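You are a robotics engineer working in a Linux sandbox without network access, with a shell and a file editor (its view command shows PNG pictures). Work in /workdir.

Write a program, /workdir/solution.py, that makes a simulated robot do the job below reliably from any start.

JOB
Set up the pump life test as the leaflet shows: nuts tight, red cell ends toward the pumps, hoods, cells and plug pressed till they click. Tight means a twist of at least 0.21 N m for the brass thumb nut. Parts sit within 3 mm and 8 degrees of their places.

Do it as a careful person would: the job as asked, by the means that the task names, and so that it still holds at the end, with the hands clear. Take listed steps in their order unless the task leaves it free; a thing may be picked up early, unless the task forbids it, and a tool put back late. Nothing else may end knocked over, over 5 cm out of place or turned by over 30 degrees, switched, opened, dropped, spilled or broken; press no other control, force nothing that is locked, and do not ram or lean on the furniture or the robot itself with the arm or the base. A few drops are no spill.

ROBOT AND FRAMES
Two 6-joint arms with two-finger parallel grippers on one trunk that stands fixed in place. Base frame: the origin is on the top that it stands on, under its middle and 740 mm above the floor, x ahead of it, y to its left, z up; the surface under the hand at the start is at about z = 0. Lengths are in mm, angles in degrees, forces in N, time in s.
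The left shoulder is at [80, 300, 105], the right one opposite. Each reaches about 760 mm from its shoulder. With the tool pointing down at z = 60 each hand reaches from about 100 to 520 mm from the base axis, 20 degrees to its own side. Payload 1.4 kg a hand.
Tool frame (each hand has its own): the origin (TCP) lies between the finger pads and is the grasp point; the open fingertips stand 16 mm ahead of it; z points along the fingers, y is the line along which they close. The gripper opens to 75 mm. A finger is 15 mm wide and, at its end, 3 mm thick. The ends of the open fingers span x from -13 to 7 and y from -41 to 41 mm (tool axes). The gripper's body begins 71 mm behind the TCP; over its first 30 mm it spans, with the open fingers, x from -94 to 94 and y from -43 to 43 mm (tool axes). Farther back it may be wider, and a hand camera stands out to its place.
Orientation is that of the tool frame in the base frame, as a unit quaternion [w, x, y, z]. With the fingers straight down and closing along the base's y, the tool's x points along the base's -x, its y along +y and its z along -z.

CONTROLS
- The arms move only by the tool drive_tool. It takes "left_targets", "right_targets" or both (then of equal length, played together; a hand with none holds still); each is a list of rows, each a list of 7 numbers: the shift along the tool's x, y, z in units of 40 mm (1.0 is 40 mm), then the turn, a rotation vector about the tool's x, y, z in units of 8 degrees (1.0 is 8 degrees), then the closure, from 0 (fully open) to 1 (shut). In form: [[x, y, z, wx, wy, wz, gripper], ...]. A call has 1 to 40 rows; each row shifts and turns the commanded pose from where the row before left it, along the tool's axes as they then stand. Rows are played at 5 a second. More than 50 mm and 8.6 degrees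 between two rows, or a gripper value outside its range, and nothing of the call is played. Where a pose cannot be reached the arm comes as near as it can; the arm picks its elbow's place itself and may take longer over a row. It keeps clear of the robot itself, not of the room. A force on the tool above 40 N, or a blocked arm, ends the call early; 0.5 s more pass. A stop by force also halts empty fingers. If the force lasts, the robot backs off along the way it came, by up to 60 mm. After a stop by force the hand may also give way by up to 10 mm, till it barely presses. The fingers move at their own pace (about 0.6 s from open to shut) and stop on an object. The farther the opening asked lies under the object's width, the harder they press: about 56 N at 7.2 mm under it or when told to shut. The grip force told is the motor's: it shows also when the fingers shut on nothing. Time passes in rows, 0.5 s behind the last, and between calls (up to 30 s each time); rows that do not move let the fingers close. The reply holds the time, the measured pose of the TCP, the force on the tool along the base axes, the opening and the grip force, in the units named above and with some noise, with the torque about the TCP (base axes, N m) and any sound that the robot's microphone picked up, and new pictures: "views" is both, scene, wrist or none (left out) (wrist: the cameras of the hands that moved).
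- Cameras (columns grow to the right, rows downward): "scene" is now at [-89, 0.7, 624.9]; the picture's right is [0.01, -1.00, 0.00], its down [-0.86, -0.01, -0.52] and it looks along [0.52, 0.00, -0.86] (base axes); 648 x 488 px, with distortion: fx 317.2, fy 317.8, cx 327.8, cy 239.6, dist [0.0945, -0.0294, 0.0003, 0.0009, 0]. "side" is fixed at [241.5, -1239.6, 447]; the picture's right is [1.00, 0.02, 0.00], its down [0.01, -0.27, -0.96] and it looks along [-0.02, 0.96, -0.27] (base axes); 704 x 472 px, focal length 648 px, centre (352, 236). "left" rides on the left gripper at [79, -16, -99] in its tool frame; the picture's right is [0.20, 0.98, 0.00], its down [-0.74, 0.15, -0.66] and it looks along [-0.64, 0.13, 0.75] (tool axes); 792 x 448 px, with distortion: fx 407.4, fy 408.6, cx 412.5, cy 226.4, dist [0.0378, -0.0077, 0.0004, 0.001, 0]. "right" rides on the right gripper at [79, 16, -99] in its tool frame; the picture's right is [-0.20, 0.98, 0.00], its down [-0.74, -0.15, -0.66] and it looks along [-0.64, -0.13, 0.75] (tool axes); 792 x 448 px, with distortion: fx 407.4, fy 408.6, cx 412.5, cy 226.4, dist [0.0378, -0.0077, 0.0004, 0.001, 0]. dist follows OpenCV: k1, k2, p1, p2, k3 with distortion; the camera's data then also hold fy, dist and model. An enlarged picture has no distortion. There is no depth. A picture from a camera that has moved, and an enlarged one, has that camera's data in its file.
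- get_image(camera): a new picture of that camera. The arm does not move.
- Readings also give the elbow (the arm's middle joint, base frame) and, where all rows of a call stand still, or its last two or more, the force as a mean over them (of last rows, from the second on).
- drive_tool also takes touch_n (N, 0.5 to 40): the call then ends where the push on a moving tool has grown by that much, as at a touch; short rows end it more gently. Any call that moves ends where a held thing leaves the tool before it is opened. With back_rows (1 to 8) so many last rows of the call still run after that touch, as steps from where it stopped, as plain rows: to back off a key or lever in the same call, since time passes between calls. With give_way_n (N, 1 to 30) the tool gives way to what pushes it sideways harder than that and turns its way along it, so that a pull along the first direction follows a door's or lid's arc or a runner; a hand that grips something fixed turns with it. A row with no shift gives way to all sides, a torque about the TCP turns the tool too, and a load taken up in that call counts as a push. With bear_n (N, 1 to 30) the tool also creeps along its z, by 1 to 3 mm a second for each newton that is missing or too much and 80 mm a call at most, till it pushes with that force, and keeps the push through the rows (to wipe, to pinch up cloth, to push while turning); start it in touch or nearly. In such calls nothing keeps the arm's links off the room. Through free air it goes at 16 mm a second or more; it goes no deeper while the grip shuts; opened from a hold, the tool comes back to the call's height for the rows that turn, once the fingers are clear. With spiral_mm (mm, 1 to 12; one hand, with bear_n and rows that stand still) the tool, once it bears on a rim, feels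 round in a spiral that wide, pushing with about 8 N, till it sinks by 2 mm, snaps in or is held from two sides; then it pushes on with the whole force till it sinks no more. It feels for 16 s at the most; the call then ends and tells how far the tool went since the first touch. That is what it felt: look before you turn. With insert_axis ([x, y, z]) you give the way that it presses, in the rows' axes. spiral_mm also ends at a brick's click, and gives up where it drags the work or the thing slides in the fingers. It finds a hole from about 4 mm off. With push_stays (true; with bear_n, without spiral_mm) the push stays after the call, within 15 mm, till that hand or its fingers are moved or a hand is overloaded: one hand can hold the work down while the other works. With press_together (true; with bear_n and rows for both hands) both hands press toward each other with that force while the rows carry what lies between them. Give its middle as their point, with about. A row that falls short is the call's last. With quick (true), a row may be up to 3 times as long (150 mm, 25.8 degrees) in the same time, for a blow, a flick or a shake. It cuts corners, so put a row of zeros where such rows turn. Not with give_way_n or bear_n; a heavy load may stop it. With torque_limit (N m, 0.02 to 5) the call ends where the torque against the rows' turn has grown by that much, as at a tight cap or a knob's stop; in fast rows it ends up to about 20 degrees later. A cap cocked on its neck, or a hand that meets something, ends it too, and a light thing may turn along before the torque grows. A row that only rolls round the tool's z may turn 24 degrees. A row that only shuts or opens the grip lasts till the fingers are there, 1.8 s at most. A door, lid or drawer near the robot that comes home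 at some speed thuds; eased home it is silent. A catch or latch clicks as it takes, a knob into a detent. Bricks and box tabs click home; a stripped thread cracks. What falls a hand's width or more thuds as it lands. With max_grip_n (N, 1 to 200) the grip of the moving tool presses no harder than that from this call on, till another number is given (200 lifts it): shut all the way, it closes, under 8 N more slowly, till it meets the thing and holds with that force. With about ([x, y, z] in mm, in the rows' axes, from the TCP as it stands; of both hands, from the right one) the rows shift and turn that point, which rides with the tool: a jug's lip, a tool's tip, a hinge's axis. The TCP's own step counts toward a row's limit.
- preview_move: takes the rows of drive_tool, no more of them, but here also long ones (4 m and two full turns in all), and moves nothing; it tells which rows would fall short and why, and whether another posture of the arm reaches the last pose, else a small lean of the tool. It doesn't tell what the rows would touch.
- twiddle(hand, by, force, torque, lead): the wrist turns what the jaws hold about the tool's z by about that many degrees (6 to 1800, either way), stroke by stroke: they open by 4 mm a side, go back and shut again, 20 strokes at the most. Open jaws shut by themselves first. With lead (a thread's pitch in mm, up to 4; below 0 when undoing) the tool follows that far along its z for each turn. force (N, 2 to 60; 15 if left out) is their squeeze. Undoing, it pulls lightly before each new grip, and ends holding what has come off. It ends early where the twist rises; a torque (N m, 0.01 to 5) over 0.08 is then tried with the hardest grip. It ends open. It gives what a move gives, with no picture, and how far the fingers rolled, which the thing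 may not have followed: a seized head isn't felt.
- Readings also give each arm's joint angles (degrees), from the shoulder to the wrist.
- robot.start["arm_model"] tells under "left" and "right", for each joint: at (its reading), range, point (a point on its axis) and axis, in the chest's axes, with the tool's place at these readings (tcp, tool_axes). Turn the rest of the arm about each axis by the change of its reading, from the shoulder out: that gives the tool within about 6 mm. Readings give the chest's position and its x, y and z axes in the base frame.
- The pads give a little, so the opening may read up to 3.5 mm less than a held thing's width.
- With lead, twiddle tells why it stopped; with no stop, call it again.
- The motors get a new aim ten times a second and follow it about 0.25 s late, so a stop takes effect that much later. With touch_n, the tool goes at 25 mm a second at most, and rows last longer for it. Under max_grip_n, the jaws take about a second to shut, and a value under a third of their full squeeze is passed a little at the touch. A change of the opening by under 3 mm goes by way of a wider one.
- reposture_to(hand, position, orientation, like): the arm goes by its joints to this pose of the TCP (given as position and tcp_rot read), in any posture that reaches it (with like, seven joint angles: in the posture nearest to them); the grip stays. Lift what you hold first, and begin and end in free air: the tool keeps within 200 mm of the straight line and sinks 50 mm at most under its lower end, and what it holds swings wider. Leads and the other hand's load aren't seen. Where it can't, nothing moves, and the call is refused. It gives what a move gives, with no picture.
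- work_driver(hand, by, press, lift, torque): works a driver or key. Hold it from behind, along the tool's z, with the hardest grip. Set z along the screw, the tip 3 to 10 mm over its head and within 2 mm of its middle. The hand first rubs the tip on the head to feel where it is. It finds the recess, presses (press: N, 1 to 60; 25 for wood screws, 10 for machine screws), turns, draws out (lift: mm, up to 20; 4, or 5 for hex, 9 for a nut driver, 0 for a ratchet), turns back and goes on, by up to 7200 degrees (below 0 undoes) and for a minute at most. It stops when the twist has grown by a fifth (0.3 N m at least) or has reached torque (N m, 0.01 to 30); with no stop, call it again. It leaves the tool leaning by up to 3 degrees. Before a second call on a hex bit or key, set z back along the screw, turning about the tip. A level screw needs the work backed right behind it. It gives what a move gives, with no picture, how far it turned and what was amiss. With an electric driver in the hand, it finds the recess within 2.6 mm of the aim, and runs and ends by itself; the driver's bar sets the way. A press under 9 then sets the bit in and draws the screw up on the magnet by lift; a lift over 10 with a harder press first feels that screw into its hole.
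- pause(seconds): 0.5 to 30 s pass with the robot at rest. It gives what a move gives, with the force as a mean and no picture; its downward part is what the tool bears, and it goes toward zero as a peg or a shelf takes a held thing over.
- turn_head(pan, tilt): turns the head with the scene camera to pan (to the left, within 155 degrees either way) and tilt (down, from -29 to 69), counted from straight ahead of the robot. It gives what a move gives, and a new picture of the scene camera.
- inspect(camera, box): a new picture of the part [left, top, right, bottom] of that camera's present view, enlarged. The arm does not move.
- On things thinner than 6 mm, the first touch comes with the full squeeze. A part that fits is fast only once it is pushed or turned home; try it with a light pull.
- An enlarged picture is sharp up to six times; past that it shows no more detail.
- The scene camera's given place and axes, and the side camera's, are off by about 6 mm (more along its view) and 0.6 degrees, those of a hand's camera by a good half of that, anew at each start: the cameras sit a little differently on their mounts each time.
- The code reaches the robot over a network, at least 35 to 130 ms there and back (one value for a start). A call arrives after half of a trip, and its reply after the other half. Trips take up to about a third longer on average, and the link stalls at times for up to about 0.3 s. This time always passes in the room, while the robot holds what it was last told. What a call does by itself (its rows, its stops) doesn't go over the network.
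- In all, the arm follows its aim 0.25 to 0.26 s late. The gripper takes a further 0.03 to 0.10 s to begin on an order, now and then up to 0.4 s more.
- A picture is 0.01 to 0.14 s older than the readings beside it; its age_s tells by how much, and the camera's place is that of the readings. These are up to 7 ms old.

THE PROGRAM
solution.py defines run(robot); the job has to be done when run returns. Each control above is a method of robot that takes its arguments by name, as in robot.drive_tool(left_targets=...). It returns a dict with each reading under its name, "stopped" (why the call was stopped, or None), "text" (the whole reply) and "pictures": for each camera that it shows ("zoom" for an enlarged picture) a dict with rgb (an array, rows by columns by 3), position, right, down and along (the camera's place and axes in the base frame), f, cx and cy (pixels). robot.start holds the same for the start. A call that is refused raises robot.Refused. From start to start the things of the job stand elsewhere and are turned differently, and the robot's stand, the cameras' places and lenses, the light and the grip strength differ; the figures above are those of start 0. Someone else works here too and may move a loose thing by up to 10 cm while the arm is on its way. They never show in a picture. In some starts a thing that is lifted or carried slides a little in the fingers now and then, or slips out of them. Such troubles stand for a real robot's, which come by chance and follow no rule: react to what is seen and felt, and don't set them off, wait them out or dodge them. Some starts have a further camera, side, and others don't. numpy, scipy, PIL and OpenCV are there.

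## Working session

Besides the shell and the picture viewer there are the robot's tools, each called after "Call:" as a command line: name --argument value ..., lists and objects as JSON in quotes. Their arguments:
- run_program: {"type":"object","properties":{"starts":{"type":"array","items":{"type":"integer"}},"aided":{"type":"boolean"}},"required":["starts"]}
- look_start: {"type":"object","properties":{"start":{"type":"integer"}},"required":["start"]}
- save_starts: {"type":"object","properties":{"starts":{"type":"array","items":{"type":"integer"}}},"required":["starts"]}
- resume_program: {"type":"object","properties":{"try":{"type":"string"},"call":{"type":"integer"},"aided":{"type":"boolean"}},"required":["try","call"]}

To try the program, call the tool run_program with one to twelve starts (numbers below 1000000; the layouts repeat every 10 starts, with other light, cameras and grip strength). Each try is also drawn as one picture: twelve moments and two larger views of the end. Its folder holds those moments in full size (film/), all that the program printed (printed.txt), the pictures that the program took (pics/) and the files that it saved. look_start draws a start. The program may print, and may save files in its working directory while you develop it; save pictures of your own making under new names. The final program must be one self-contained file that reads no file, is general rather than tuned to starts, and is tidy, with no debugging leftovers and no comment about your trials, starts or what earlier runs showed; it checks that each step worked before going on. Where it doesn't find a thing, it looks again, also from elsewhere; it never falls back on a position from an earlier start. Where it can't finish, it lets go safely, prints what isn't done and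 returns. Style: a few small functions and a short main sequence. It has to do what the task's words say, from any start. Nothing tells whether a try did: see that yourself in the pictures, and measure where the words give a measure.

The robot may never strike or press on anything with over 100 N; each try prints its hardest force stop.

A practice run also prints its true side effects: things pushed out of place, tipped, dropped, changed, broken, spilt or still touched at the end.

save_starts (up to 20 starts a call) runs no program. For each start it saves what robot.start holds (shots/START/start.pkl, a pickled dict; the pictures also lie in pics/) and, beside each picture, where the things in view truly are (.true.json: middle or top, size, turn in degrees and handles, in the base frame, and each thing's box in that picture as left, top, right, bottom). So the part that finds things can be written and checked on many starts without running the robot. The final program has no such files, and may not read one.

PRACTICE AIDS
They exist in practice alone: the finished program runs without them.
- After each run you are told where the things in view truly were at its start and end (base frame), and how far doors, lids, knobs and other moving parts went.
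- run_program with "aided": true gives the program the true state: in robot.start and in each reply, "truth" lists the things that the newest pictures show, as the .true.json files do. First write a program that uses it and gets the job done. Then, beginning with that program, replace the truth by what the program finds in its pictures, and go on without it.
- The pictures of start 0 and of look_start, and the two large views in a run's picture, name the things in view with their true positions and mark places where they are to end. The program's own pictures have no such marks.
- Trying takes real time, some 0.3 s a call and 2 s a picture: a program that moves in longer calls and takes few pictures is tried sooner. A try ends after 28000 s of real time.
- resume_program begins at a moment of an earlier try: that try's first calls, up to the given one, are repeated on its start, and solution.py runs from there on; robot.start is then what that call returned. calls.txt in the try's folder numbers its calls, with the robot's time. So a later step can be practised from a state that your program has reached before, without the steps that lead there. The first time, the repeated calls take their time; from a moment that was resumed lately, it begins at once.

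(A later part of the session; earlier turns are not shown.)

View /workdir/tmp/ends.png

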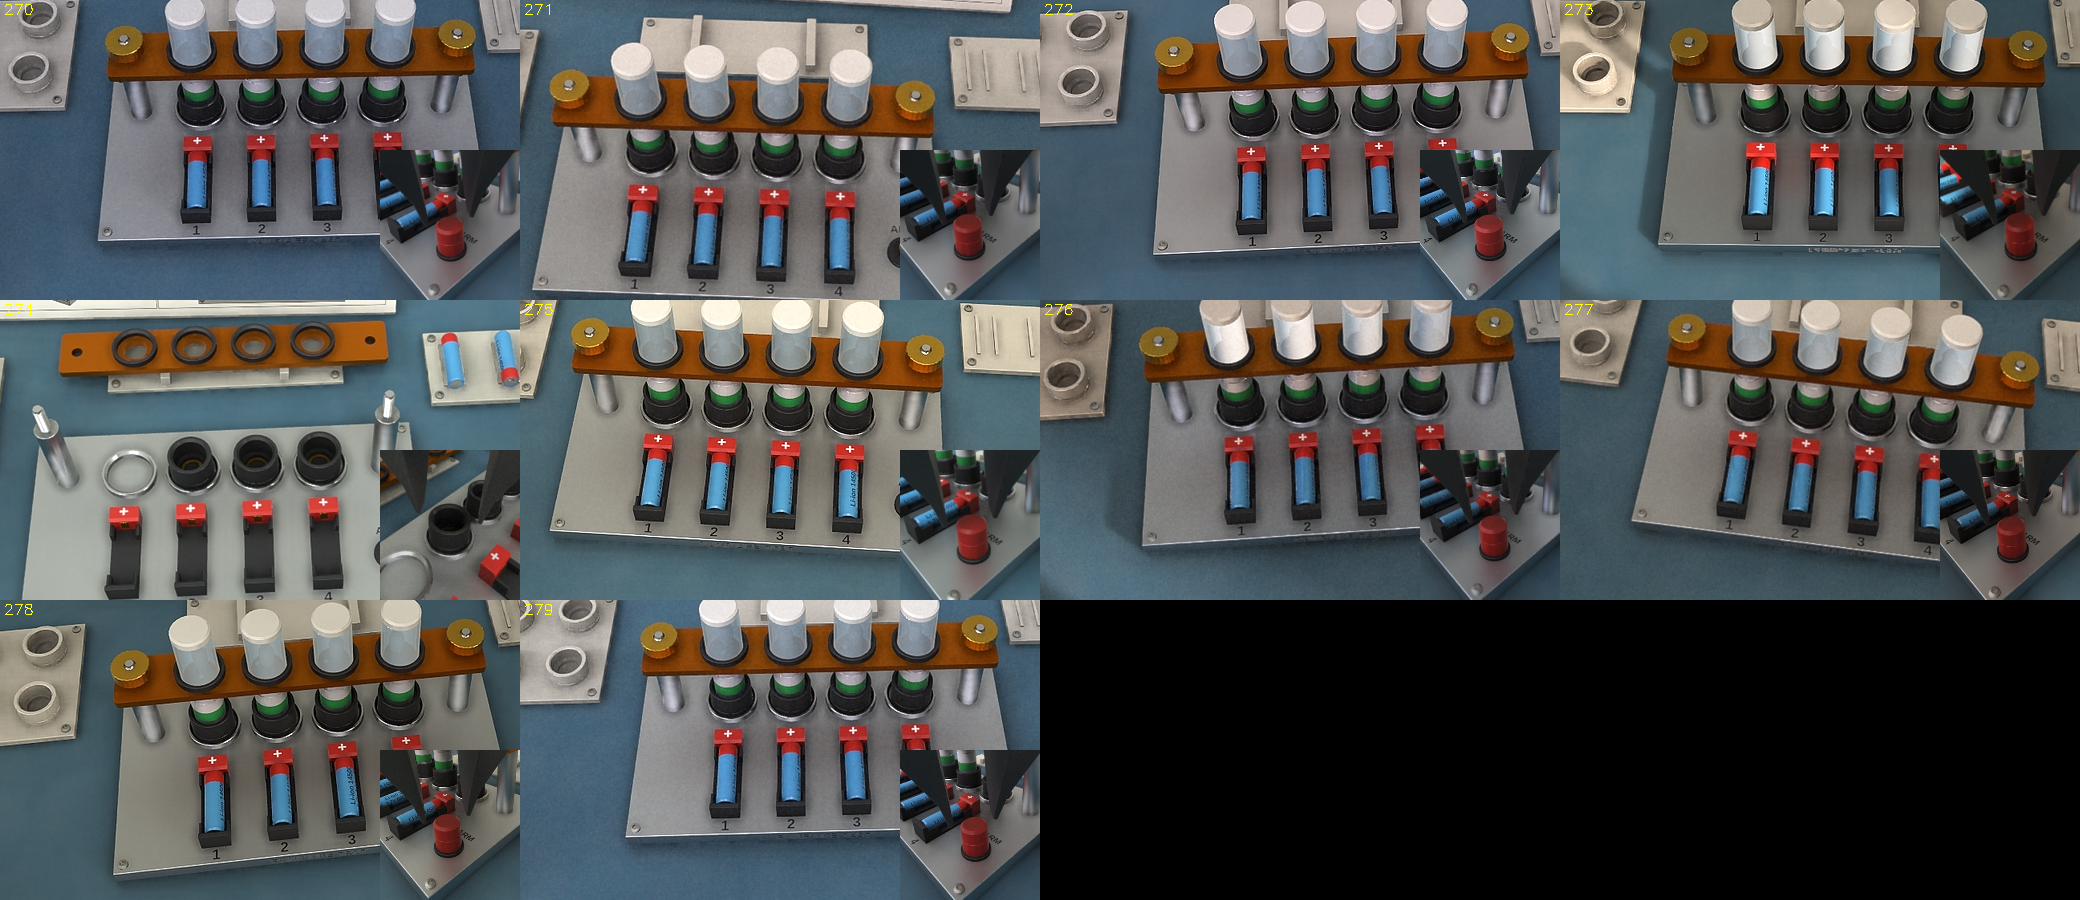

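View /workdir/runs/036_start274/film.png

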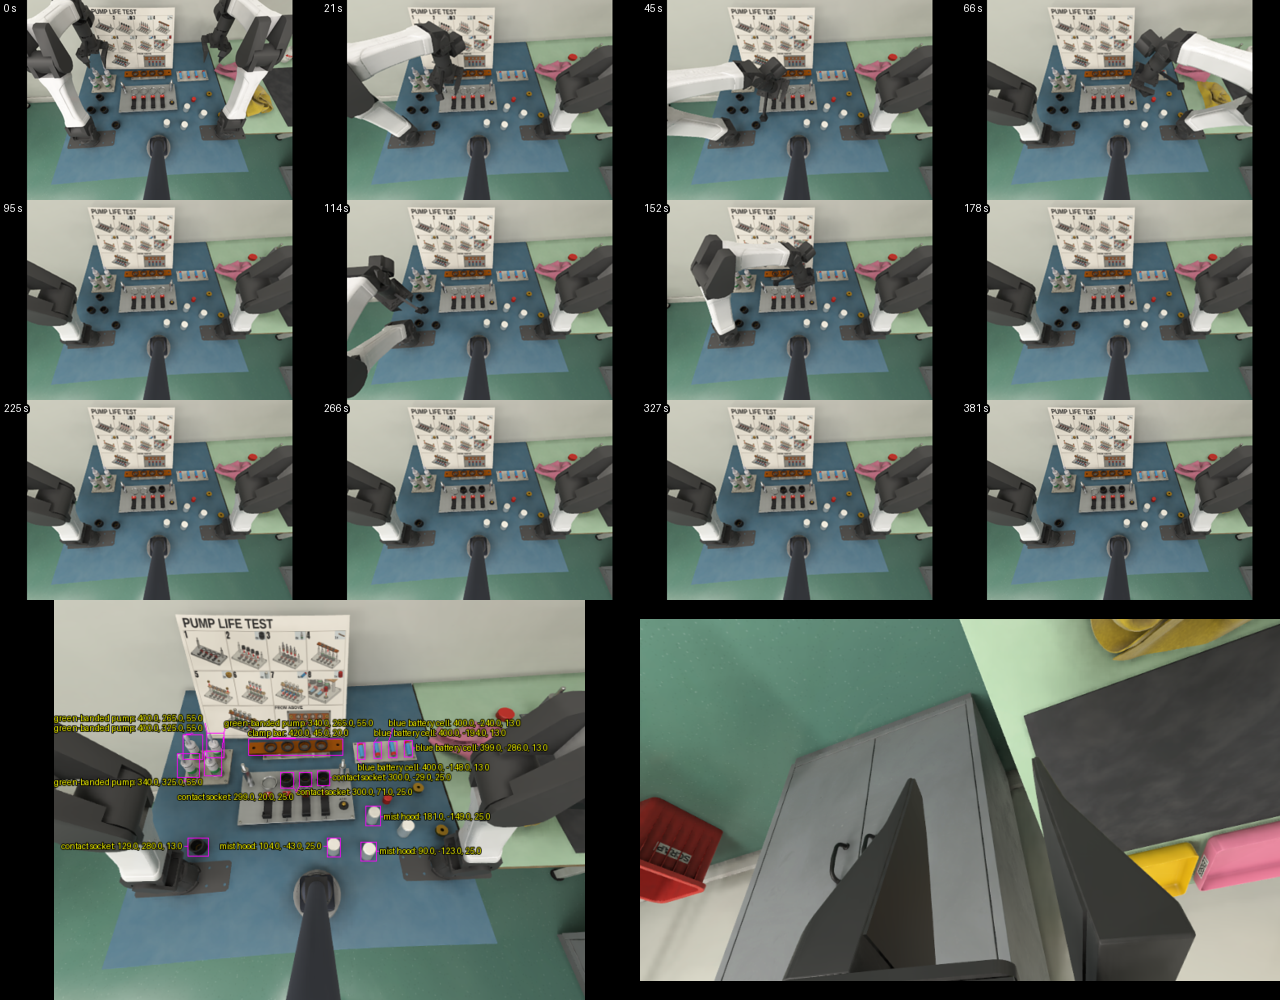

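```bash
cd /workdir && ls && cmp solution.py tmp/final_036.py && echo same && wc -l src/*.py && ls runs | tail -15
```

```text
exp
pics
runs
shots
solution.py
src
start0
tmp
tools
same
   84 src/a_head.py
  205 src/b_shapes.py
  173 src/c_vision.py
  105 src/d_kin.py
   55 src/dev_log.py
  435 src/e_arm.py
  224 src/f_bench.py
  168 src/g_plan.py
  395 src/h_job.py
 1844 total
035_start1081
035_start1099
035_start1108
035_start1114
035_start265
036_start270
036_start271
036_start272
036_start273
036_start274
036_start275
036_start276
036_start277
036_start278
036_start279
```

```bash
cd /workdir && cat src/g_plan.py
```

```text
# ---------------------------------------------------------------- planning

HOVER = 8  # the gap left under the fingers or the load before they go down


@dataclass
class Move:
    """An arm takes a part with a grasp and brings it to a goal."""
    cost: float
    arm: Arm = None
    part: Part = None
    grasp: np.ndarray = None
    goal: np.ndarray = None
    final: bool = True  # whether the goal is the part's seat


def cheapest(moves):
    return min(moves, key=lambda move: move.cost, default=Move(np.inf))


def headroom(kind):
    """How far above its grasp the open hand is clear of a part."""
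    return kind.height - kind.tips + HOVER


def best_move(arm, part, start, goal, leans, depth):
    """The easiest way for an arm to bring a part from start to goal in one grasp."""
    kind, solids = part.kind, arm.bench.solids(part)
    yaws = np.arange(-180, 180, 15 if kind.round else 180)
    best = Move(np.inf)
    for rank, lean in enumerate(leans):
        if best.cost < 1 + rank / 2:
            break
        grasps = [kind.grasp(yaw, lean) for yaw in yaws]
        taking = arm.strain([start @ grasp for grasp in grasps], headroom(kind), kind.width + 8, solids)
        if np.isinf(taking.min()):
            continue
        leaving = arm.strain([goal @ grasp for grasp in grasps], depth + HOVER, kind.width + 5, solids)
        while True:
            first, second = [np.argmin(taking + leaving)] * 2 if kind is CELL else (taking.argmin(), leaving.argmin())
            cost = taking[first] + leaving[second] + rank / 2
            if cost >= best.cost:
                break
            if not arm.may_reach(start @ grasps[first], headroom(kind)):
                taking[first] = np.inf
            elif not arm.may_reach(goal @ grasps[second], depth + HOVER):
                leaving[second] = np.inf
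            else:
                best = Move(cost, arm, part, grasps[first], spun(goal, yaws[second] - yaws[first]))
    return best


def free_spots(bench, part, radius=35):
    """Places on the table, the roomiest first, where a part can be put down to be gripped anew."""
    grid = box(range(120, 330, 15), range(-300, 301, 15), [8])
    room = distances(np.c_[grid, np.full(len(grid), radius)], bench.solids(part), -100)
    spots = []
    for index in np.argsort(norm(grid - [220, 0, 0], axis=1) / 30 - room):
        if room[index] > 0 and all(norm(grid[index] - spot) > 90 for spot in spots):
            spots.append(grid[index])
    return spots[:6]


def rests_for(kind, grasp, spots, tilt):
    """The poses on these spots in which a part, held with that grasp, has that tilt."""
    axis = grasp[2, :3]
    upright = np.degrees(np.arctan2(-axis[0], -axis[2]))
    return [kind.resting(attitude(yaw, upright - np.copysign(tilt, upright)) @ grasp[:3, :3].T, spot)
            for spot in spots for yaw in range(-180, 180, 30)]


def usual_move(arms, parts):
    """The easiest move of an upright part to its seat, else to a spot from which it can get there."""
    bench, kind = arms[0].bench, parts[0].kind

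    def to_seat(part, start):
        leans = kind.leans[:1] if kind.thread else kind.leans
        return cheapest(best_move(arm, part, start, bench.next_seat(kind), leans, kind.depth) for arm in arms)

    best = cheapest(to_seat(part, part.pose) for part in parts)
    if best.cost < 5 or kind is BAR:
        return best
    for part in parts:
        for spot, yaw in itertools.product(free_spots(bench, part), range(0, 360, 360 if kind.round else 30)):
            rest = kind.resting(turn(UP * yaw), spot)
            onward = to_seat(part, rest).cost + 1
            if onward < best.cost:
                move = cheapest(best_move(arm, part, part.pose, rest, kind.leans, 10) for arm in arms)
                best = cheapest([best, replace(move, cost=move.cost + onward, final=False)])
    return best


def toppled_grasps(kind, frame):
    """Grasps across a round part that stands on its head or lies, then also skewed away from a neighbour."""
    yaws, rolls = ((0, 180), (0, 12, -12, 23, -23)) if tilt_of(frame) < 165 else (range(0, 360, 30), [0])
    leans, places = (0, 15, -15, 30, -30, 38, 46, -36), np.arange(kind.tips + 5, 5, -12)
    for yaw, roll, lean, along in itertools.product(yaws, rolls, leans, places):
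        axes = turn(frame[:3, 2] * roll) @ attitude(bearing(frame[:3, 2]) + yaw, lean)
        skew = 4 * axes[2, 1]
        yield inv(frame) @ pose(apply(frame, UP * along) - axes @ (PAD + [0, skew, abs(skew)]), axes)


def turning_moves(arm, part, start, tilt):
    """All moves by which an arm can bring a toppled part from start to rest at that tilt."""
    kind, bench = part.kind, arm.bench
    solids, spots = bench.solids(part), free_spots(bench, part, max(35, kind.height * 0.7))
    grasps = [grasp for grasp in toppled_grasps(kind, start) if abs(180 - tilt_of(grasp) - tilt) < 62]
    taking = arm.strain([start @ grasp for grasp in grasps], headroom(kind), kind.width + 8, solids)
    taking += [6 * abs((start @ grasp)[2, 1]) for grasp in grasps]
    seats = [] if tilt or kind.thread else [spun(bench.next_seat(kind), yaw) for yaw in range(0, 360, 15)]
    for index in taking.argsort()[:min(8, np.isfinite(taking).sum())]:
        grasp = grasps[index]
        for goals, depth, final in ((seats, kind.depth, True), (rests_for(kind, grasp, spots, tilt), 10, False)):
            leaving = arm.strain([goal @ grasp for goal in goals], depth + HOVER, kind.width + 5, solids)
            yield from (Move(taking[index] + cost + 5 * (not final), arm, part, grasp, goal, final)
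                        for goal, cost in zip(goals, leaving) if cost < np.inf)


def righting_move(arms, part, start, tilts=(0, 12, 90, 102, 180)):
    """The move that sets a toppled part up, else lays it so that further moves can."""
    for index, tilt in enumerate(tilts):
        moves = sorted((move for arm in arms for move in turning_moves(arm, part, start, tilt)),
                       key=lambda move: move.cost)
        for move in moves[:25]:
            if (move.arm.may_reach(start @ move.grasp, headroom(part.kind))
                    and move.arm.may_reach(move.goal @ move.grasp, 10 + HOVER)
                    and (tilt < max(45, tilt_of(start) - 45)
                         or righting_move(arms, part, move.goal, tilts[:index // 2 * 2]).arm)):
                return move
    return Move(np.inf)


def clearing_move(arms, parts):
    """The move that takes a loose neighbour, the nearest that can be gripped, away from these parts."""
    bench = arms[0].bench
    apart = {other: min(norm((other.pose - part.pose)[:2, 3]) for part in parts) for other in bench.parts
             if other not in parts and not other.stray and other.kind is not BAR}
    for other in sorted(apart, key=apart.get):
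        rests = [other.kind.resting(other.pose[:3, :3], spot) for spot in free_spots(bench, other, 50)]
        move = cheapest(best_move(arm, other, other.pose, rest, other.kind.leans, 10)
                        for rest in rests for arm in arms if apart[other] < 90)
        if move.arm:
            return replace(move, final=False)
    return Move(np.inf)


def next_move(arms, bench, kind):
    """The best move with a loose part of a kind. Fallen ones go first, unless they are hard to get at."""
    in_seat = [part for part in bench.loose(kind) if norm((part.pose - bench.next_seat(kind))[:2, 3]) < 15]
    parts = in_seat or bench.loose(kind)
    if not parts:
        raise Failed(f"no loose {kind.name} was found")
    waiting = [part for part in parts if not part.stray]
    for caution in (1.4, 0.4):
        for arm in arms:
            arm.caution = caution
        best = cheapest(righting_move(arms, part, part.pose) if kind.round and tilt_of(part.pose) > 25
                        else usual_move(arms, [part]) for part in parts if part.stray)
        if waiting and best.cost > 15:
            best = cheapest([best, usual_move(arms, waiting)])
        if best.arm:
            return best
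    best = clearing_move(arms, parts)
    if best.arm:
        return best
    raise Failed(f"no {kind.name} can be gripped")
```

```bash
cd /workdir && cat src/d_kin.py src/a_head.py
```

```text
# ---------------------------------------------------------------- kinematics

# Joints count from the upper arm upright, the forearm level and the fingers pointing down.
LIMITS = np.array([[-148, 148], [-88, 118], [-55, 85], [-178, -2], [-88, 88], [-118, 118]])
STIFFNESS = np.array([80, 80, 80, 10, 10, 10])  # N m per radian
BACKLASH = np.array([0.16, 0.03, 0.015, 0, 0.06, 0.03])
WRIST = np.array([-44, 0, -166.3])  # in the tool frame


def skeleton(joints):
    """Shoulder, elbow, wrist motor and tool pose, counted from the arm's foot."""
    heading = turn(UP * joints[0])
    upper, fore, wrist = (heading @ turn([0, pitch, 0]) for pitch in np.cumsum(joints[1:4]))
    shoulder = heading @ [20, 0, 105]
    elbow = shoulder + upper @ [0, 0, 264]
    centre = elbow + fore @ [245, 0, 60] + wrist @ [0, 0, -74]
    axes = wrist @ turn([joints[4], 0, 0]) @ turn(UP * joints[5]) @ DOWN
    return shoulder, elbow, centre + wrist @ [68, 0, 0], pose(centre - axes @ WRIST, axes)


def tool_pose(joints):
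    return skeleton(joints)[3]


def joints_at(tool):
    """Inverse of tool_pose. A pose beyond reach gives an elbow beyond its limit."""
    x, y, z = apply(tool, WRIST)
    heading = bearing((x, y))
    m = turn(-UP * heading) @ tool[:3, :3] @ DOWN
    pitch, sway, roll = np.arctan2(m[0, 2], m[2, 2]), -np.arcsin(m[1, 2]), np.arctan2(m[1, 0], m[1, 1])
    out, up = np.hypot(x, y) - 20 + 74 * np.sin(pitch), z - 105 + 74 * np.cos(pitch)
    upper, fore, span = 264, np.hypot(245, 60), np.hypot(out, up)
    bend = np.arccos(np.clip((span ** 2 - upper ** 2 - fore ** 2) / (2 * upper * fore), -1, 1))
    shoulder = np.arctan2(out, up) - np.arctan2(fore * np.sin(bend), upper + fore * np.cos(bend))
    elbow = bend - np.arctan2(245, 60)
    return np.r_[heading, np.degrees([shoulder, elbow, pitch - shoulder - elbow, sway, roll])]


def leeway(joints):
    return min((joints - LIMITS[:, 0]).min(), (LIMITS[:, 1] - joints).min())


def sag(joints):
    """How far the arm's own weight bends each joint beyond its reading."""
    shoulder, fore, pitch = np.radians(np.cumsum(joints[1:4]))
    sway = np.radians(joints[4])
    at_wrist = 0.15 * np.cos(pitch) - (1.02 + 0.51 * np.cos(sway)) * np.sin(pitch)
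    at_elbow = at_wrist + 4.9 * np.cos(fore) + 1.4 * np.sin(fore)
    return np.array([0, 0.04 * (at_elbow + 8.4 * np.sin(shoulder)), 0.04 * at_elbow, 0.55 * at_wrist,
                     -0.46 * np.cos(pitch) * np.sin(sway), 0])


def levers(joints, points):
    """How far points of the tool move for one degree of each joint."""
    here = apply(tool_pose(joints), points)
    return np.array([apply(tool_pose(joints + step), points) - here for step in np.eye(6) * 0.01]) * 100


def lead_for(joints, point, force):
    """How far the aim must lead the soft joints to exert a force at a point of the tool."""
    return np.degrees(np.degrees(levers(joints, point) / 1000) @ force / STIFFNESS)


class Calibration:
    """Where an arm truly is: errors of its foot, its camera's mount, its joint zeros and its sag."""

    USUAL = np.r_[15, 12, 2, 0.2, 1, 0.3, 5, 5, 5, 0.4, 0.4, 0.4, 1, 1, 1, 3, 3, 4, [0.25] * 6]

    def __init__(self, side, bracket):
        self.stand, self.bracket = pose([60, 300 * side, 0]), bracket
        self.adopt(np.zeros(24))

    def adopt(self, errors):
        self.errors = errors
        self.foot, self.mount = nudged(self.stand, errors[:6]), nudged(self.bracket, errors[6:12])

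    def bias(self, joints):
        return self.errors[12:18] + (1 + self.errors[18:]) * sag(joints)

    def tool(self, joints):
        return self.foot @ tool_pose(joints + self.bias(joints))

    def joints(self, tool):
        true = joints_at(inv(self.foot) @ tool)
        return true - self.bias(true - self.errors[12:18])

    def solve(self, fixture, fits, fingers=None):
        """Fit the errors to sightings of the fixture and of the fingertips."""
        seen = [(fit.view.joints, inv(fit.view.pose) @ fit.pose,
                 np.linalg.cholesky(inv(4 * inv(fit.certainty) + np.diag([0.1] * 3 + [0.003] * 3))).T)
                for fit in fits]

        def misses(errors):
            self.adopt(errors)
            parts = [errors / self.USUAL]
            for joints, relative, weight in seen:
                miss = weight @ change_to(self.tool(joints) @ self.mount @ relative, fixture)
                parts.append(miss / (1 + miss @ miss / 25) ** 0.25)
            if fingers:
                parts.append(4 * (self.mount @ inv(fingers.view.pose) @ fingers.pose)[:3, 3])
            return np.concatenate(parts)

        self.adopt(least_squares(misses, self.errors, x_scale=self.USUAL, max_nfev=25).x)


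"""Sets up the pump life test: sockets, pumps, clamp bar, nuts, hoods, cells, plug.

Things are located by fitting their outlines to the pictures. The fixture is the reference for
all cameras and for the arms' joint errors. Units are mm, degrees and N; a pose is a 4 x 4 matrix.
"""
import contextlib
import copy
import itertools
from dataclasses import dataclass, replace
from typing import Callable

import cv2
import numpy as np
from scipy.ndimage import gaussian_filter1d
from scipy.optimize import least_squares
from scipy.spatial import ConvexHull
from scipy.spatial.transform import Rotation

inv, norm = np.linalg.inv, np.linalg.norm


class Failed(Exception):
    """A step did not work."""


# ---------------------------------------------------------------- poses

UP = np.array([0.0, 0.0, 1.0])
DOWN = np.diag([-1.0, 1.0, -1.0])


def pose(place=(0, 0, 0), axes=np.eye(3)):
    result = np.eye(4)
    result[:3, :3], result[:3, 3] = axes, place
    return result


def turn(vector):
    return cv2.Rodrigues(np.radians(np.asarray(vector, float)))[0]


def turn_vector(axes):
    return Rotation.from_matrix(axes).as_rotvec(degrees=True)


def apply(frame, points):
    return np.asarray(points, float) @ frame[:3, :3].T + frame[:3, 3]


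def nudged(frame, change):
    """The pose shifted along, and turned in place about, the base axes."""
    return pose(frame[:3, 3] + change[:3], turn(change[3:]) @ frame[:3, :3])


def change_to(goal, frame):
    return np.r_[goal[:3, 3] - frame[:3, 3], turn_vector(goal[:3, :3] @ frame[:3, :3].T)]


def raised(frame, height):
    return pose(UP * height) @ frame


def spun(frame, yaw):
    return frame @ pose(axes=turn(UP * yaw))


def level(frame, height=0):
    """The pose set flat, at that height."""
    return pose([*frame[:2, 3], height], turn(UP * bearing(frame[:3, 0])))


def tilt_of(frame):
    return np.degrees(np.arctan2(norm(frame[:2, 2]), frame[2, 2]))


def attitude(yaw, lean=0):
    """Tool axes: fingers down, their tips swung ahead by lean, all turned left by yaw."""
    return turn([0, 0, yaw]) @ turn([0, -lean, 0]) @ DOWN


def bearing(vector):
    return np.degrees(np.arctan2(vector[1], vector[0]))
```

```bash
cd /workdir && cat src/e_arm.py
```

```text
# ---------------------------------------------------------------- arms

# Balls (x, y, z, radius) that cover one finger, from its inner face, and the rest of the hand.
FINGER_BALLS = np.array([(4.5, 1.4, 12.7, 1.7), (-3.2, 1.4, 12.7, 1.7), (4, 2.3, 4, 2.5), (-10, 2, 4, 2.3),
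                         (3, 3.2, -6, 3.4), (-18, 2.5, -6, 3), (2, 5, -18, 5.5), (-13, 5, -18, 5.5),
                         (-28, 4, -19, 5), (1, 8, -32, 8.5), (-22, 8, -32, 8.5), (-45, 7, -35, 7),
                         *[(x, 12, -54, 13) for x in range(-82, 0, 20)]])
BODY_BALLS = np.array([*[(x, y, -80, 19) for x in (-6, -42, -76) for y in (-34, 0, 34)],
                       *[(-44, 0, z, 33) for z in (-115, -150, -185)]])
CAMERA_BALLS = np.array([(86, -17, -108, 19), (55, -13, -115, 10), (20, -8, -120, 10)])
# Balls on the left hand that the robot keeps off the axes of its upper arms.
SHY_BALLS = np.array([(70, -17, -130, 75), (-44, 0, -200, 88),
                      *[(x, y * side, z, radius) for side in (1, -1) for x, y, z, radius in (
                          (0, 39, 12, 51), (0, 42, -25, 54), (-45, 44, -35, 56),
                          (-82, 50, -54, 62), (-10, 60, -70, 59), (-10, 20, -73, 59))]])
FRICTION = np.array([0.33, 0.6, 0.55, 0.5, 0.35, 0.33])  # how far a moving joint trails its aim
# A swing that dies away leaves a joint at its aim in spite of friction.
SWINGS = np.outer([1, -0.87, 0.75, -0.62, 0.5, -0.36, 0], [0.7, 0.95, -0.95, 0.75, -0.65, 0.65])
WIGGLE = np.array([[0, 0, 0, size * np.cos(angle), size * np.sin(angle), 0]
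                   for size in (0.9, 1.3) for angle in np.radians(range(0, 360, 60))])
ALL_JOINTS = np.ones(6, bool)
BERTH = 26  # the room that a travelling hand keeps, where it can
PARKED = np.array([95.0, -20, 15, -8, 0, 0])  # the left arm, out of the way and of the head camera's view


def off_segment(points, start, end):
    along = np.clip((points - start) @ (end - start) / norm(end - start) ** 2, 0, 1)
    return norm(points - start - np.outer(along, end - start), axis=1)


def off_foot(hand):
    """The level way from the nearer arm's foot to a hand."""
    return hand[:3, 3] * [1, 1, 0] - [60, np.copysign(300, hand[1, 3]), 0]


def distances(balls, solids, table=0):
    """For each ball the distance to the table or the nearest solid, 30 mm at the most."""
    result = np.minimum(balls[:, 2] - balls[:, 3] - table, 30)
    for frame, pieces in solids:
        local = (balls[:, :3] - frame[:3, 3]) @ frame[:3, :3]
        for piece in pieces:
            near = np.flatnonzero(norm(local - piece.middle, axis=1) < piece.radius + balls[:, 3] + 30)
            if piece.faces is not None and len(near):
                apart = (local[near] @ piece.faces[:, :3].T + piece.faces[:, 3]).max(1) - balls[near, 3]
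                result[near] = np.minimum(result[near], apart)
    return result


def effort(first, second):
    """How many rows the move between two postures takes at travelling speed."""
    change = change_to(tool_pose(second), tool_pose(first))
    return max(norm(change[:3]) / 36, norm(change[3:]) / 7.5, abs(second - first).max() / 14)


def paced(path):
    """Postures, one a row, that follow a path of postures and start and end gently."""
    fine = np.concatenate([np.linspace(a, b, 2 + int(2 * effort(a, b))) for a, b in zip(path, path[1:])])
    done = np.cumsum([0] + [effort(a, b) + 1e-6 for a, b in zip(fine, fine[1:])])
    steps = np.r_[0.5, np.ones(max(0, int(np.ceil(done[-1] - 1)))), 0.5]
    marks = np.cumsum(steps) / steps.sum() * done[-1]
    return list(np.stack([np.interp(marks, done, joint) for joint in fine.T], 1))


def stated_tool(reply, name):
    w, *xyz = reply[f"{name}_tcp_rot"]
    return pose(reply[f"{name}_position"], Rotation.from_quat([*xyz, w]).as_matrix())


class Arm:
    """One arm. Poses given to it and told by it are true ones, in the frame of the bench."""

    def __init__(self, robot, bench, name):
        self.robot, self.bench, self.name = robot, bench, name
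        self.side = 1 if name == "left" else -1
        camera = View(robot.start["pictures"][name]).stated
        self.model = Calibration(self.side, inv(stated_tool(robot.start, name)) @ camera)
        self.balance = 1.0
        self.drift = np.eye(4)  # what the last look at the fixture adds to the model
        self.opening = 75.0
        self.load, self.hold = None, None  # the part in the fingers, and its pose in the tool frame
        self.joints, self.slack, self.clicks = np.zeros(6), np.zeros(6), 0
        self.other_arm = (np.array(skeleton(PARKED)[:2]) + [0, 600, 0]) * [1, -self.side, 1]
        self.tried = []  # the hand poses used since the last success
        self.verdicts = {}  # which postures can be reached as things stand
        self.caution = 1.0  # how many swings' room a posture must have near the robot's body
        self.read(robot.start)
        self.aim = self.joints

    @property
    def hand(self):
        return self.drift @ self.model.tool(self.joints + self.slack)

    def joints_for(self, hand):
        return self.model.joints(inv(self.drift) @ hand)

    def read(self, reply):
        joints = joints_at(inv(self.model.stand) @ stated_tool(reply, self.name))
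        self.joints, self.slack = joints, np.clip(self.slack - (joints - self.joints), -BACKLASH, BACKLASH)
        self.gap, self.torque = reply[f"{self.name}_finger_gap"], np.array(reply[f"{self.name}_ft_torque"])
        self.squeeze, self.force = reply[f"{self.name}_finger_force"], np.array(reply[f"{self.name}_ft_force"])  #DEV
        self.clicks += any(sound in str(reply.get("heard")) for sound in ("snap", "click"))
        if self.load:
            self.bench.last_held = [self.hand[:3, 3] * [1, 1, 0]]
        note_reply(self, reply)  #DEV

    def rows(self, postures):
        """The rows that lead from the aim through these postures, as an argument of a call."""
        tools = [tool_pose(joints) for joints in (self.aim, *postures)]
        steps = [inv(first) @ second for first, second in zip(tools, tools[1:])]
        return {f"{self.name}_targets": [
            np.r_[step[:3, 3] / 40, turn_vector(step[:3, :3]) / 8, 1 - self.opening / 75].tolist() for step in steps]}

    def play(self, postures, **options):
        """Drive the aim through these postures, one a row. Tells why it stopped early, if it did."""
        longest = 3 if options.get("quick") else 1.1
        way = [joints for first, second in zip((self.aim, *postures), postures)
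               for joints in np.linspace(first, second, 2 + int(effort(first, second) / longest))[1:]]
        for piece in (way[first:first + 40] for first in range(0, len(way), 40)):
            reply = self.robot.drive_tool(**self.rows(piece), **options)
            self.read(reply)
            if reply["stopped"] or any("out of reach" in key for key in reply):
                self.aim = self.joints
                return reply["stopped"]
            self.aim = piece[-1]
        return None

    def move(self, postures, **options):
        stop = self.play(postures, **options)
        if self.load and self.gap < self.load.kind.width - 6:
            self.load = None
            raise Failed("a part slipped out of the fingers")
        if stop:
            raise Failed(f"the {self.name} arm was stopped: {stop}")

    def set_fingers(self, opening, force=200):
        self.opening = float(np.clip(opening, 0, 75))
        self.play([self.aim] * (1 if opening else 3), max_grip_n=force)

    def balls(self, joints, gap, bulk=None):
        """Balls that cover the hand and its load in that posture, and the hand's distance to the upper arms."""
        finger = FINGER_BALLS + [0, gap / 2, 0, 0]
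        balls = np.r_[finger, finger * [1, -1, 1, 1], BODY_BALLS, CAMERA_BALLS * [1, self.side, 1, 1]]
        if bulk is not None:
            balls = np.r_[balls, np.c_[bulk, np.zeros(len(bulk))]]
        shoulder, elbow, motor, tool = skeleton(joints + self.model.bias(joints))
        balls = np.r_[np.c_[apply(tool, balls[:, :3]), balls[:, 3]], [[*motor, 45]]]
        shy = apply(tool, SHY_BALLS[:, :3] * [1, self.side, 1])
        apart = np.minimum(off_segment(shy, shoulder, elbow), off_segment(shy, *self.other_arm) - 20) - SHY_BALLS[:, 3]
        return np.c_[apply(self.model.foot, balls[:, :3]), balls[:, 3]], apart.min()

    def room(self, postures, gap, solids, bulk=None, table=0):
        """The free distance round each ball of the hand: one row for each posture."""
        balls, own = zip(*(self.balls(joints, gap, bulk) for joints in postures))
        return np.c_[distances(np.concatenate(balls), solids, table).reshape(len(own), -1), own]

    def strain(self, hands, rise, gap, solids):
        """How awkward it is to come down by rise mm to each of these poses: infinite if impossible."""
        heights = np.linspace(0, rise, 2 + int(rise / 16))
        costs, ways = np.full(len(hands), np.inf), {}
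        for index, hand in enumerate(hands):
            way = [self.model.joints(raised(hand, height)) for height in heights]
            spare = min(map(leeway, way))
            if spare > 1.5:
                ways[index] = way
                stretch = norm(hand[:2, 3] - self.model.foot[:2, 3]) / 450
                repeats = sum(norm(change_to(hand, earlier)) < 25 for earlier in self.tried)
                costs[index] = 3 * np.exp(-spare / 5) + stretch ** 4 + norm(way[0][4:] / [40, 100]) ** 2 + 2 * repeats
        if ways:
            room = self.room(sum(ways.values(), []), gap, solids, table=-4)
            room = room.reshape(len(ways), len(heights), -1).min(1)
            room[:, 2 * len(FINGER_BALLS):] -= 2
            costs[list(ways)] += np.where(room.min(1) > 0.3, np.exp(-room / 3).sum(1), np.inf)
        return costs

    def above(self, hand, rise, slant=0):
        """The posture above a hand pose, slanting away from the nearer arm's foot, or None.

        The fingers swing outward as far as reach demands.
        """
        shift = UP * rise + slant * min(rise, 60) * off_foot(hand) / norm(off_foot(hand))
        outward = turn(UP * self.model.joints(hand)[0]) @ [0, -1, 0]
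        postures = (self.model.joints(nudged(hand, np.r_[shift, outward * lean])) for lean in range(0, 60, 2))
        return next((joints for joints in postures if leeway(joints) > 1), None)

    def routes(self, target):
        """Ways from the present posture to another: the direct one, then ever higher arches."""
        ends = [self.model.tool(joints) for joints in (self.aim, target)]
        ranges = [norm(off_foot(end)) for end in ends]
        if min(ranges) > 150 or effort(self.aim, target) < 1:
            yield [self.aim, target]
        for slant in (0, 1) if min(ranges) > 150 else (1, 0.3, 0):
            for top in np.arange(min(end[2, 3] for end in ends) + 20, 330, 20):
                up, down = ([self.above(end, rise, slant * (far < 230)) for rise in np.arange(top - end[2, 3], 0, -20)]
                            for end, far in zip(ends, ranges))
                if all(joints is not None for joints in up + down):
                    yield [self.aim, *up[::-1], *down, target]

    def ways_to(self, target):
        """Ways to a posture that keep hand and load clear of everything: roomy ones first."""
        bulk = apply(self.hold, self.load.kind.bulk) if self.load else None
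        gap, solids = self.gap if self.load else self.opening, self.bench.solids()
        narrow = {}
        for route in self.routes(target):
            way = paced(route)
            steps = [np.linspace(a, b, 3, endpoint=False) for a, b in zip([self.aim, *way], way)]
            fine = [*np.concatenate(steps), target]
            room = self.room(fine, gap, solids, bulk, table=10)
            room = np.minimum(room[:, :-1].min(1), 3 * room[:, -1])
            track = np.array([tool_pose(joints)[:2, 3] for joints in fine])
            wanted = np.min([room[end] - 1 + 0.7 * norm(track - track[end], axis=1) for end in (0, -1)], 0)
            lack = (np.minimum(wanted, BERTH) - room).max()
            if lack <= 0:
                self.spare = -lack, room[0], room[-1]  #DEV
                yield way
            elif lack < BERTH - 4 and (room >= np.minimum(wanted, 1)).all():
                narrow[lack] = way
        for lack in sorted(narrow):
            self.spare = -lack, room[0], room[-1]  #DEV
            yield narrow[lack]

    def allows(self, way, further=()):
        """Whether the robot, which keeps clear of itself, would go this way and on through further postures."""
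        postures = [*way[::-1 - len(way) // 34][::-1], *further]
        return "fall short" not in self.robot.preview_move(**self.rows(postures))["text"]

    def travel(self, target):
        way = next(filter(self.allows, self.ways_to(target)), None)
        if way is None:
            raise Failed(f"the {self.name} arm has no free way")
        note("travel", target, "rows", len(way), "spare", np.array(self.spare))  #DEV
        self.drift = np.eye(4)
        self.move(way)
        if effort(self.joints, target) > 1:
            note("LATE", self.joints - target)  #DEV
            self.move([target] * 3)
        if effort(self.joints, target) > 1:
            self.aim = self.joints
            raise Failed(f"the {self.name} arm did not arrive")

    def may_reach(self, hand, rise):
        """Whether the hand can come down to a pose. Near the robot's own body the robot is asked."""
        if norm(off_foot(hand)) > 260:
            return True
        descent = [self.model.joints(raised(hand, height)) for height in (rise, rise / 2, 0)]
        key = (self.caution, *descent[0].round(1))
        if key not in self.verdicts:
            way = next(self.ways_to(descent[0]), None)
            swings = self.aims([joints + self.caution * swing for joints in descent for swing in SWINGS[:2]])
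            self.verdicts[key] = way is not None and self.allows(way, swings)
            note("may", self.name, hand[:3, 3], descent[0], way is not None, self.verdicts[key])  #DEV
        return self.verdicts[key]

    def aims(self, postures):
        """What to aim at so that the loaded arm comes to rest in these postures."""
        lift = lead_for(postures[-1], self.hold[:3, 3], UP * self.load.kind.weight) if self.load else 0
        return list(np.clip(np.array(postures) + lift, *LIMITS.T))

    def glide(self, goal, step=10):
        """Move along a straight line, by so many mm a row, with each aim leading by the joint's friction."""
        start = self.hand
        change = change_to(goal, start)
        count = int(max(norm(change[:3]) / step, norm(change[3:]) / 6)) + 1
        way = np.array([self.joints_for(nudged(start, change * k / count)) for k in range(count + 1)])
        if min(map(leeway, way[1:])) < -1:
            raise Failed(f"the {self.name} arm cannot reach that far")
        leading = way[1:] + FRICTION * np.clip(np.diff(way, axis=0) * count / 0.2, -1, 1)
        self.move(self.aims([*leading, leading[-1], way[-1]]))
        note("glide", change[:3], "miss", change_to(goal, self.hand))  #DEV

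    def swing_out(self, posture, chosen=ALL_JOINTS):
        """Bring the chosen joints to rest at a posture close by. Tells by how much they missed it.

        Rows only shift the robot's aim, and a stop resets it; where the joints rest shows where it is.
        """
        self.move(np.where(chosen, self.aims(posture + SWINGS), self.aim))
        self.slack = np.where(chosen, 0, self.slack)
        off = chosen * (self.joints - posture)
        self.aim = self.aim + off * np.clip(abs(off) * 1.3, 0.2, 0.9)
        if chosen.all(): note("  swing", posture, "off", off, "F", self.force)  #DEV
        return abs(off).max()

    def reach(self, posture):
        """Travel to a posture and come to rest there."""
        self.travel(posture)
        if self.swing_out(posture) > 0.7:
            self.swing_out(posture)

    def settle(self, goal, points=(PAD,), across=2.0, along=1.2, course=UP):
        """Correct the pose, by as few joints as will do, till these points of the tool are near enough."""
        exact = self.joints_for(goal)
        weigh = np.eye(3) / across + np.outer(course, course) * (1 / along - 1 / across)
        for attempt in range(8):
            if attempt > 1 and norm(goal[:3, 3] - self.hand[:3, 3]) > 7:
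                break
            miss = (apply(goal, points) - apply(self.hand, points)) @ weigh
            upright = norm(change_to(goal, self.hand)[3:]) < 1.2
            note("  settle", norm(miss, axis=1).max(), change_to(goal, self.hand), exact - self.joints)  #DEV
            if upright and norm(miss, axis=1).max() < 1:
                return
            for chosen in np.array([[0, 0, 0, 1, 1, 1], [0, 1, 0, 1, 1, 1], ALL_JOINTS], bool):
                slopes = (levers(self.joints, points) @ weigh).reshape(6, -1) * chosen[:, None]
                rest = miss.ravel() - (exact - self.joints) @ slopes
                extra = np.linalg.solve(slopes @ slopes.T + np.eye(6) / 2, slopes @ rest)
                if upright and abs(rest - extra @ slopes).max() < 0.6 and norm(extra[3:]) < 0.75:
                    break
            self.swing_out(exact + extra, chosen)
        if norm(goal[:3, 3] - self.hand[:3, 3]) > 5:
            raise Failed(f"something is in the {self.name} hand's way")

    def dip(self, goal, points, rise, depth):
        """Bring tool points down through a pose by the shoulder alone, which keeps them on course.

        Where they catch, the wrist wiggles. Tells how far they got beyond the pose.
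        """
        joints = self.joints_for(goal)
        course = levers(joints, points)[1].mean(0)
        down = np.array([0, -1 / course[2], 0, 0, 0, 0])
        over = self.drift @ self.model.tool(joints - down * rise)
        self.settle(over, points, across=0.7, along=4, course=course / norm(course))

        def sunk():
            return (apply(goal, points) - apply(self.hand, points))[:, 2].mean()

        way = depth - sunk()
        first = np.where(down, self.aims([self.joints + FRICTION])[0], self.aim)
        self.move([first + down * min(mm, way) for mm in np.arange(3, way + 6, 3)])
        if sunk() < 3:
            note("STALL", sunk(), change_to(self.hand, goal))  #DEV
            self.move([*(self.aim + WIGGLE), self.aim])
        return sunk()

    def push(self, hand, point, forces):
        """Bear down at a point of the tool, which stays at that pose, with these forces, one a row."""
        joints = self.joints_for(hand)
        postures = self.aims([joints + lead_for(joints, point, -UP * force) for force in forces])
        self.move(paced([self.aim, postures[0]]) + postures[1:])
        note("push", forces[-1], change_to(self.hand, hand), self.force, "clicks", self.clicks)  #DEV

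    def look(self):
        """A picture of the hand's camera."""
        view = View(self.robot.get_image(camera=self.name)["pictures"][self.name], self.balance)
        view.joints = self.joints + self.slack
        note_view(view, self)  #DEV
        return self.placed(view)

    def placed(self, view):
        hand = self.drift @ self.model.tool(view.joints)
        _, rims, roots = finger_pieces(self.gap)
        view.pose, view.blockers = hand @ self.model.mount, [(hand, rims + roots)]
        return view

    def sight_fixture(self, view, widely=False):
        self.placed(view)
        rolls, depths, reach = ((-8, -4, 0, 4, 8), (-12, 0, 12), 80) if widely else ((0,), (0,), 25)
        guesses = [view.pose @ pose(UP * depth, turn(UP * roll)) @ inv(view.pose) @ self.bench.fixture
                   for roll in rolls for depth in depths]
        fits = [Fit(view, guess, FIXTURE, [20, 20, 20, 4, 4, 4], reach) for guess in guesses]
        return max((fit for fit in fits if fit.support > 0.58 and fit.count > 250),
                   key=lambda fit: fit.support, default=None)

    def check_drift(self, view):
        """Correct the hand's pose by what the picture shows of the fixture."""
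        load = [(self.hand @ self.hold, self.load.kind.pieces)] if self.load else []
        fit = Fit(view, self.bench.fixture, self.bench.assembly, [1.5, 1.5, 1, 0.2, 0.2, 0.3], 8, load)
        before = self.hand  #DEV
        if fit.support > 0.45 and fit.count > 80:
            self.drift = self.bench.fixture @ inv(fit.pose) @ self.drift
            self.placed(view)
        note("drift", fit.support, fit.count, change_to(self.hand, before))  #DEV

    def check_hold(self, view):
        """See how the load sits in the fingers: as it did, sunk, or slid and turned along their faces."""
        kind, hand = self.load.kind, self.hand
        steady = [1.5, 0.5, 1.5, 1.5, 3, 1.5] if self.load.stray else [0.7, 0.5, 0.3, 0.2, 0.5, 0.3]
        fits = []
        for deviations, sinking, reach in ((steady, 0, 5), (steady, 5, 30), ([4, 0.5, 4, 0.3, 6, 0.5], 0, 30)):
            axes = np.c_[np.kron(np.eye(2), hand[:3, :3]) * deviations, np.eye(6)[2] * sinking]
            fits.append(Fit(view, hand @ self.hold, kind.pieces, axes @ axes.T, reach))
        fit = fits[np.argmax([fit.support - handicap for fit, handicap in zip(fits, (0, 0.12, 0.27))])]
        note("hold", kind.name, fits.index(fit), *[np.r_[f.support, change_to(inv(hand) @ f.pose, self.hold)[[0, 1, 2, 4]]] for f in fits])  #DEV
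        if fit.support > 0.3:
            self.hold = inv(hand) @ fit.pose

    def viewpoint(self, point, yaw, lean, height):
        """The posture, if any, that shows a point: fingers in that attitude, at that height or as low as is safe."""
        axes = attitude(yaw, lean)
        eye, sight = axes @ self.model.mount[:3, 3], axes @ [-0.47, 0.1 * self.side, 0.88]
        for z in np.arange(height, height + 140, 20):
            posture = self.above(pose(point - sight * (point[2] - z - eye[2]) / sight[2] - eye, axes), 0)
            if posture is not None and self.room([posture], self.opening, self.bench.solids()).min() > 10:
                return posture
        return None

    def look_from(self, posture):
        self.travel(posture)
        self.play([self.aim])
        return self.look()

    def calibrate(self):
        """Look at the fixture from several postures and work out the arm's errors."""
        views, fits = [], []
        for y, yaw, lean, height in ((70, 10, 0, 130), (90, 75, 20, 135), (60, 95, 0, 135), (0, 50, 25, 130),
                                     (-40, 35, 5, 130), (-30, -10, 15, 110), (40, -30, 10, 110), (50, 20, 25, 70)):
            posture = self.viewpoint(apply(self.bench.fixture, [0, y * self.side, 12]), -yaw * self.side, lean, height)
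            if posture is None:
                continue
            try:
                views.append(self.look_from(posture))
            except Failed:
                continue
            fit = (fits and self.sight_fixture(views[-1])) or self.sight_fixture(views[-1], widely=True)
            if fit:
                fits.append(fit)
                self.model.solve(self.bench.fixture, fits)
        fits = [fit for fit in map(self.sight_fixture, views) if fit]
        if len(fits) < 4:
            raise Failed(f"the {self.name} hand's camera does not find the fixture")
        self.balance = colour_balance(fits)
        blend = copy.copy(views[0])
        blend.rgb, blend.pose, blend.blockers = np.mean([view.rgb for view in views], 0), self.model.mount, []
        tips, _, roots = finger_pieces(self.gap)
        fingers = max((Fit(blend, pose(blend.pose[:3, 2] * depth), tips + roots, [6, 6, 6, 0.3, 0.3, 0.3], 45)
                       for depth in (-6, 0, 6)), key=lambda fit: fit.support)
        self.model.solve(self.bench.fixture, fits, fingers if fingers.support > 0.6 else None)
        note("calibrated", self.name, np.array([f.support for f in fits]), fingers.support, fingers.pose[:3, 3], self.model.errors, self.balance)  #DEV

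    def park(self):
        posture = PARKED * [self.side, 1, 1, 1, 1, 1]
        if abs(self.aim - posture).max() > 3:
            self.travel(posture)
            self.opening = 0 if self.load else 50
            self.swing_out(posture)
        self.verdicts = {}
```

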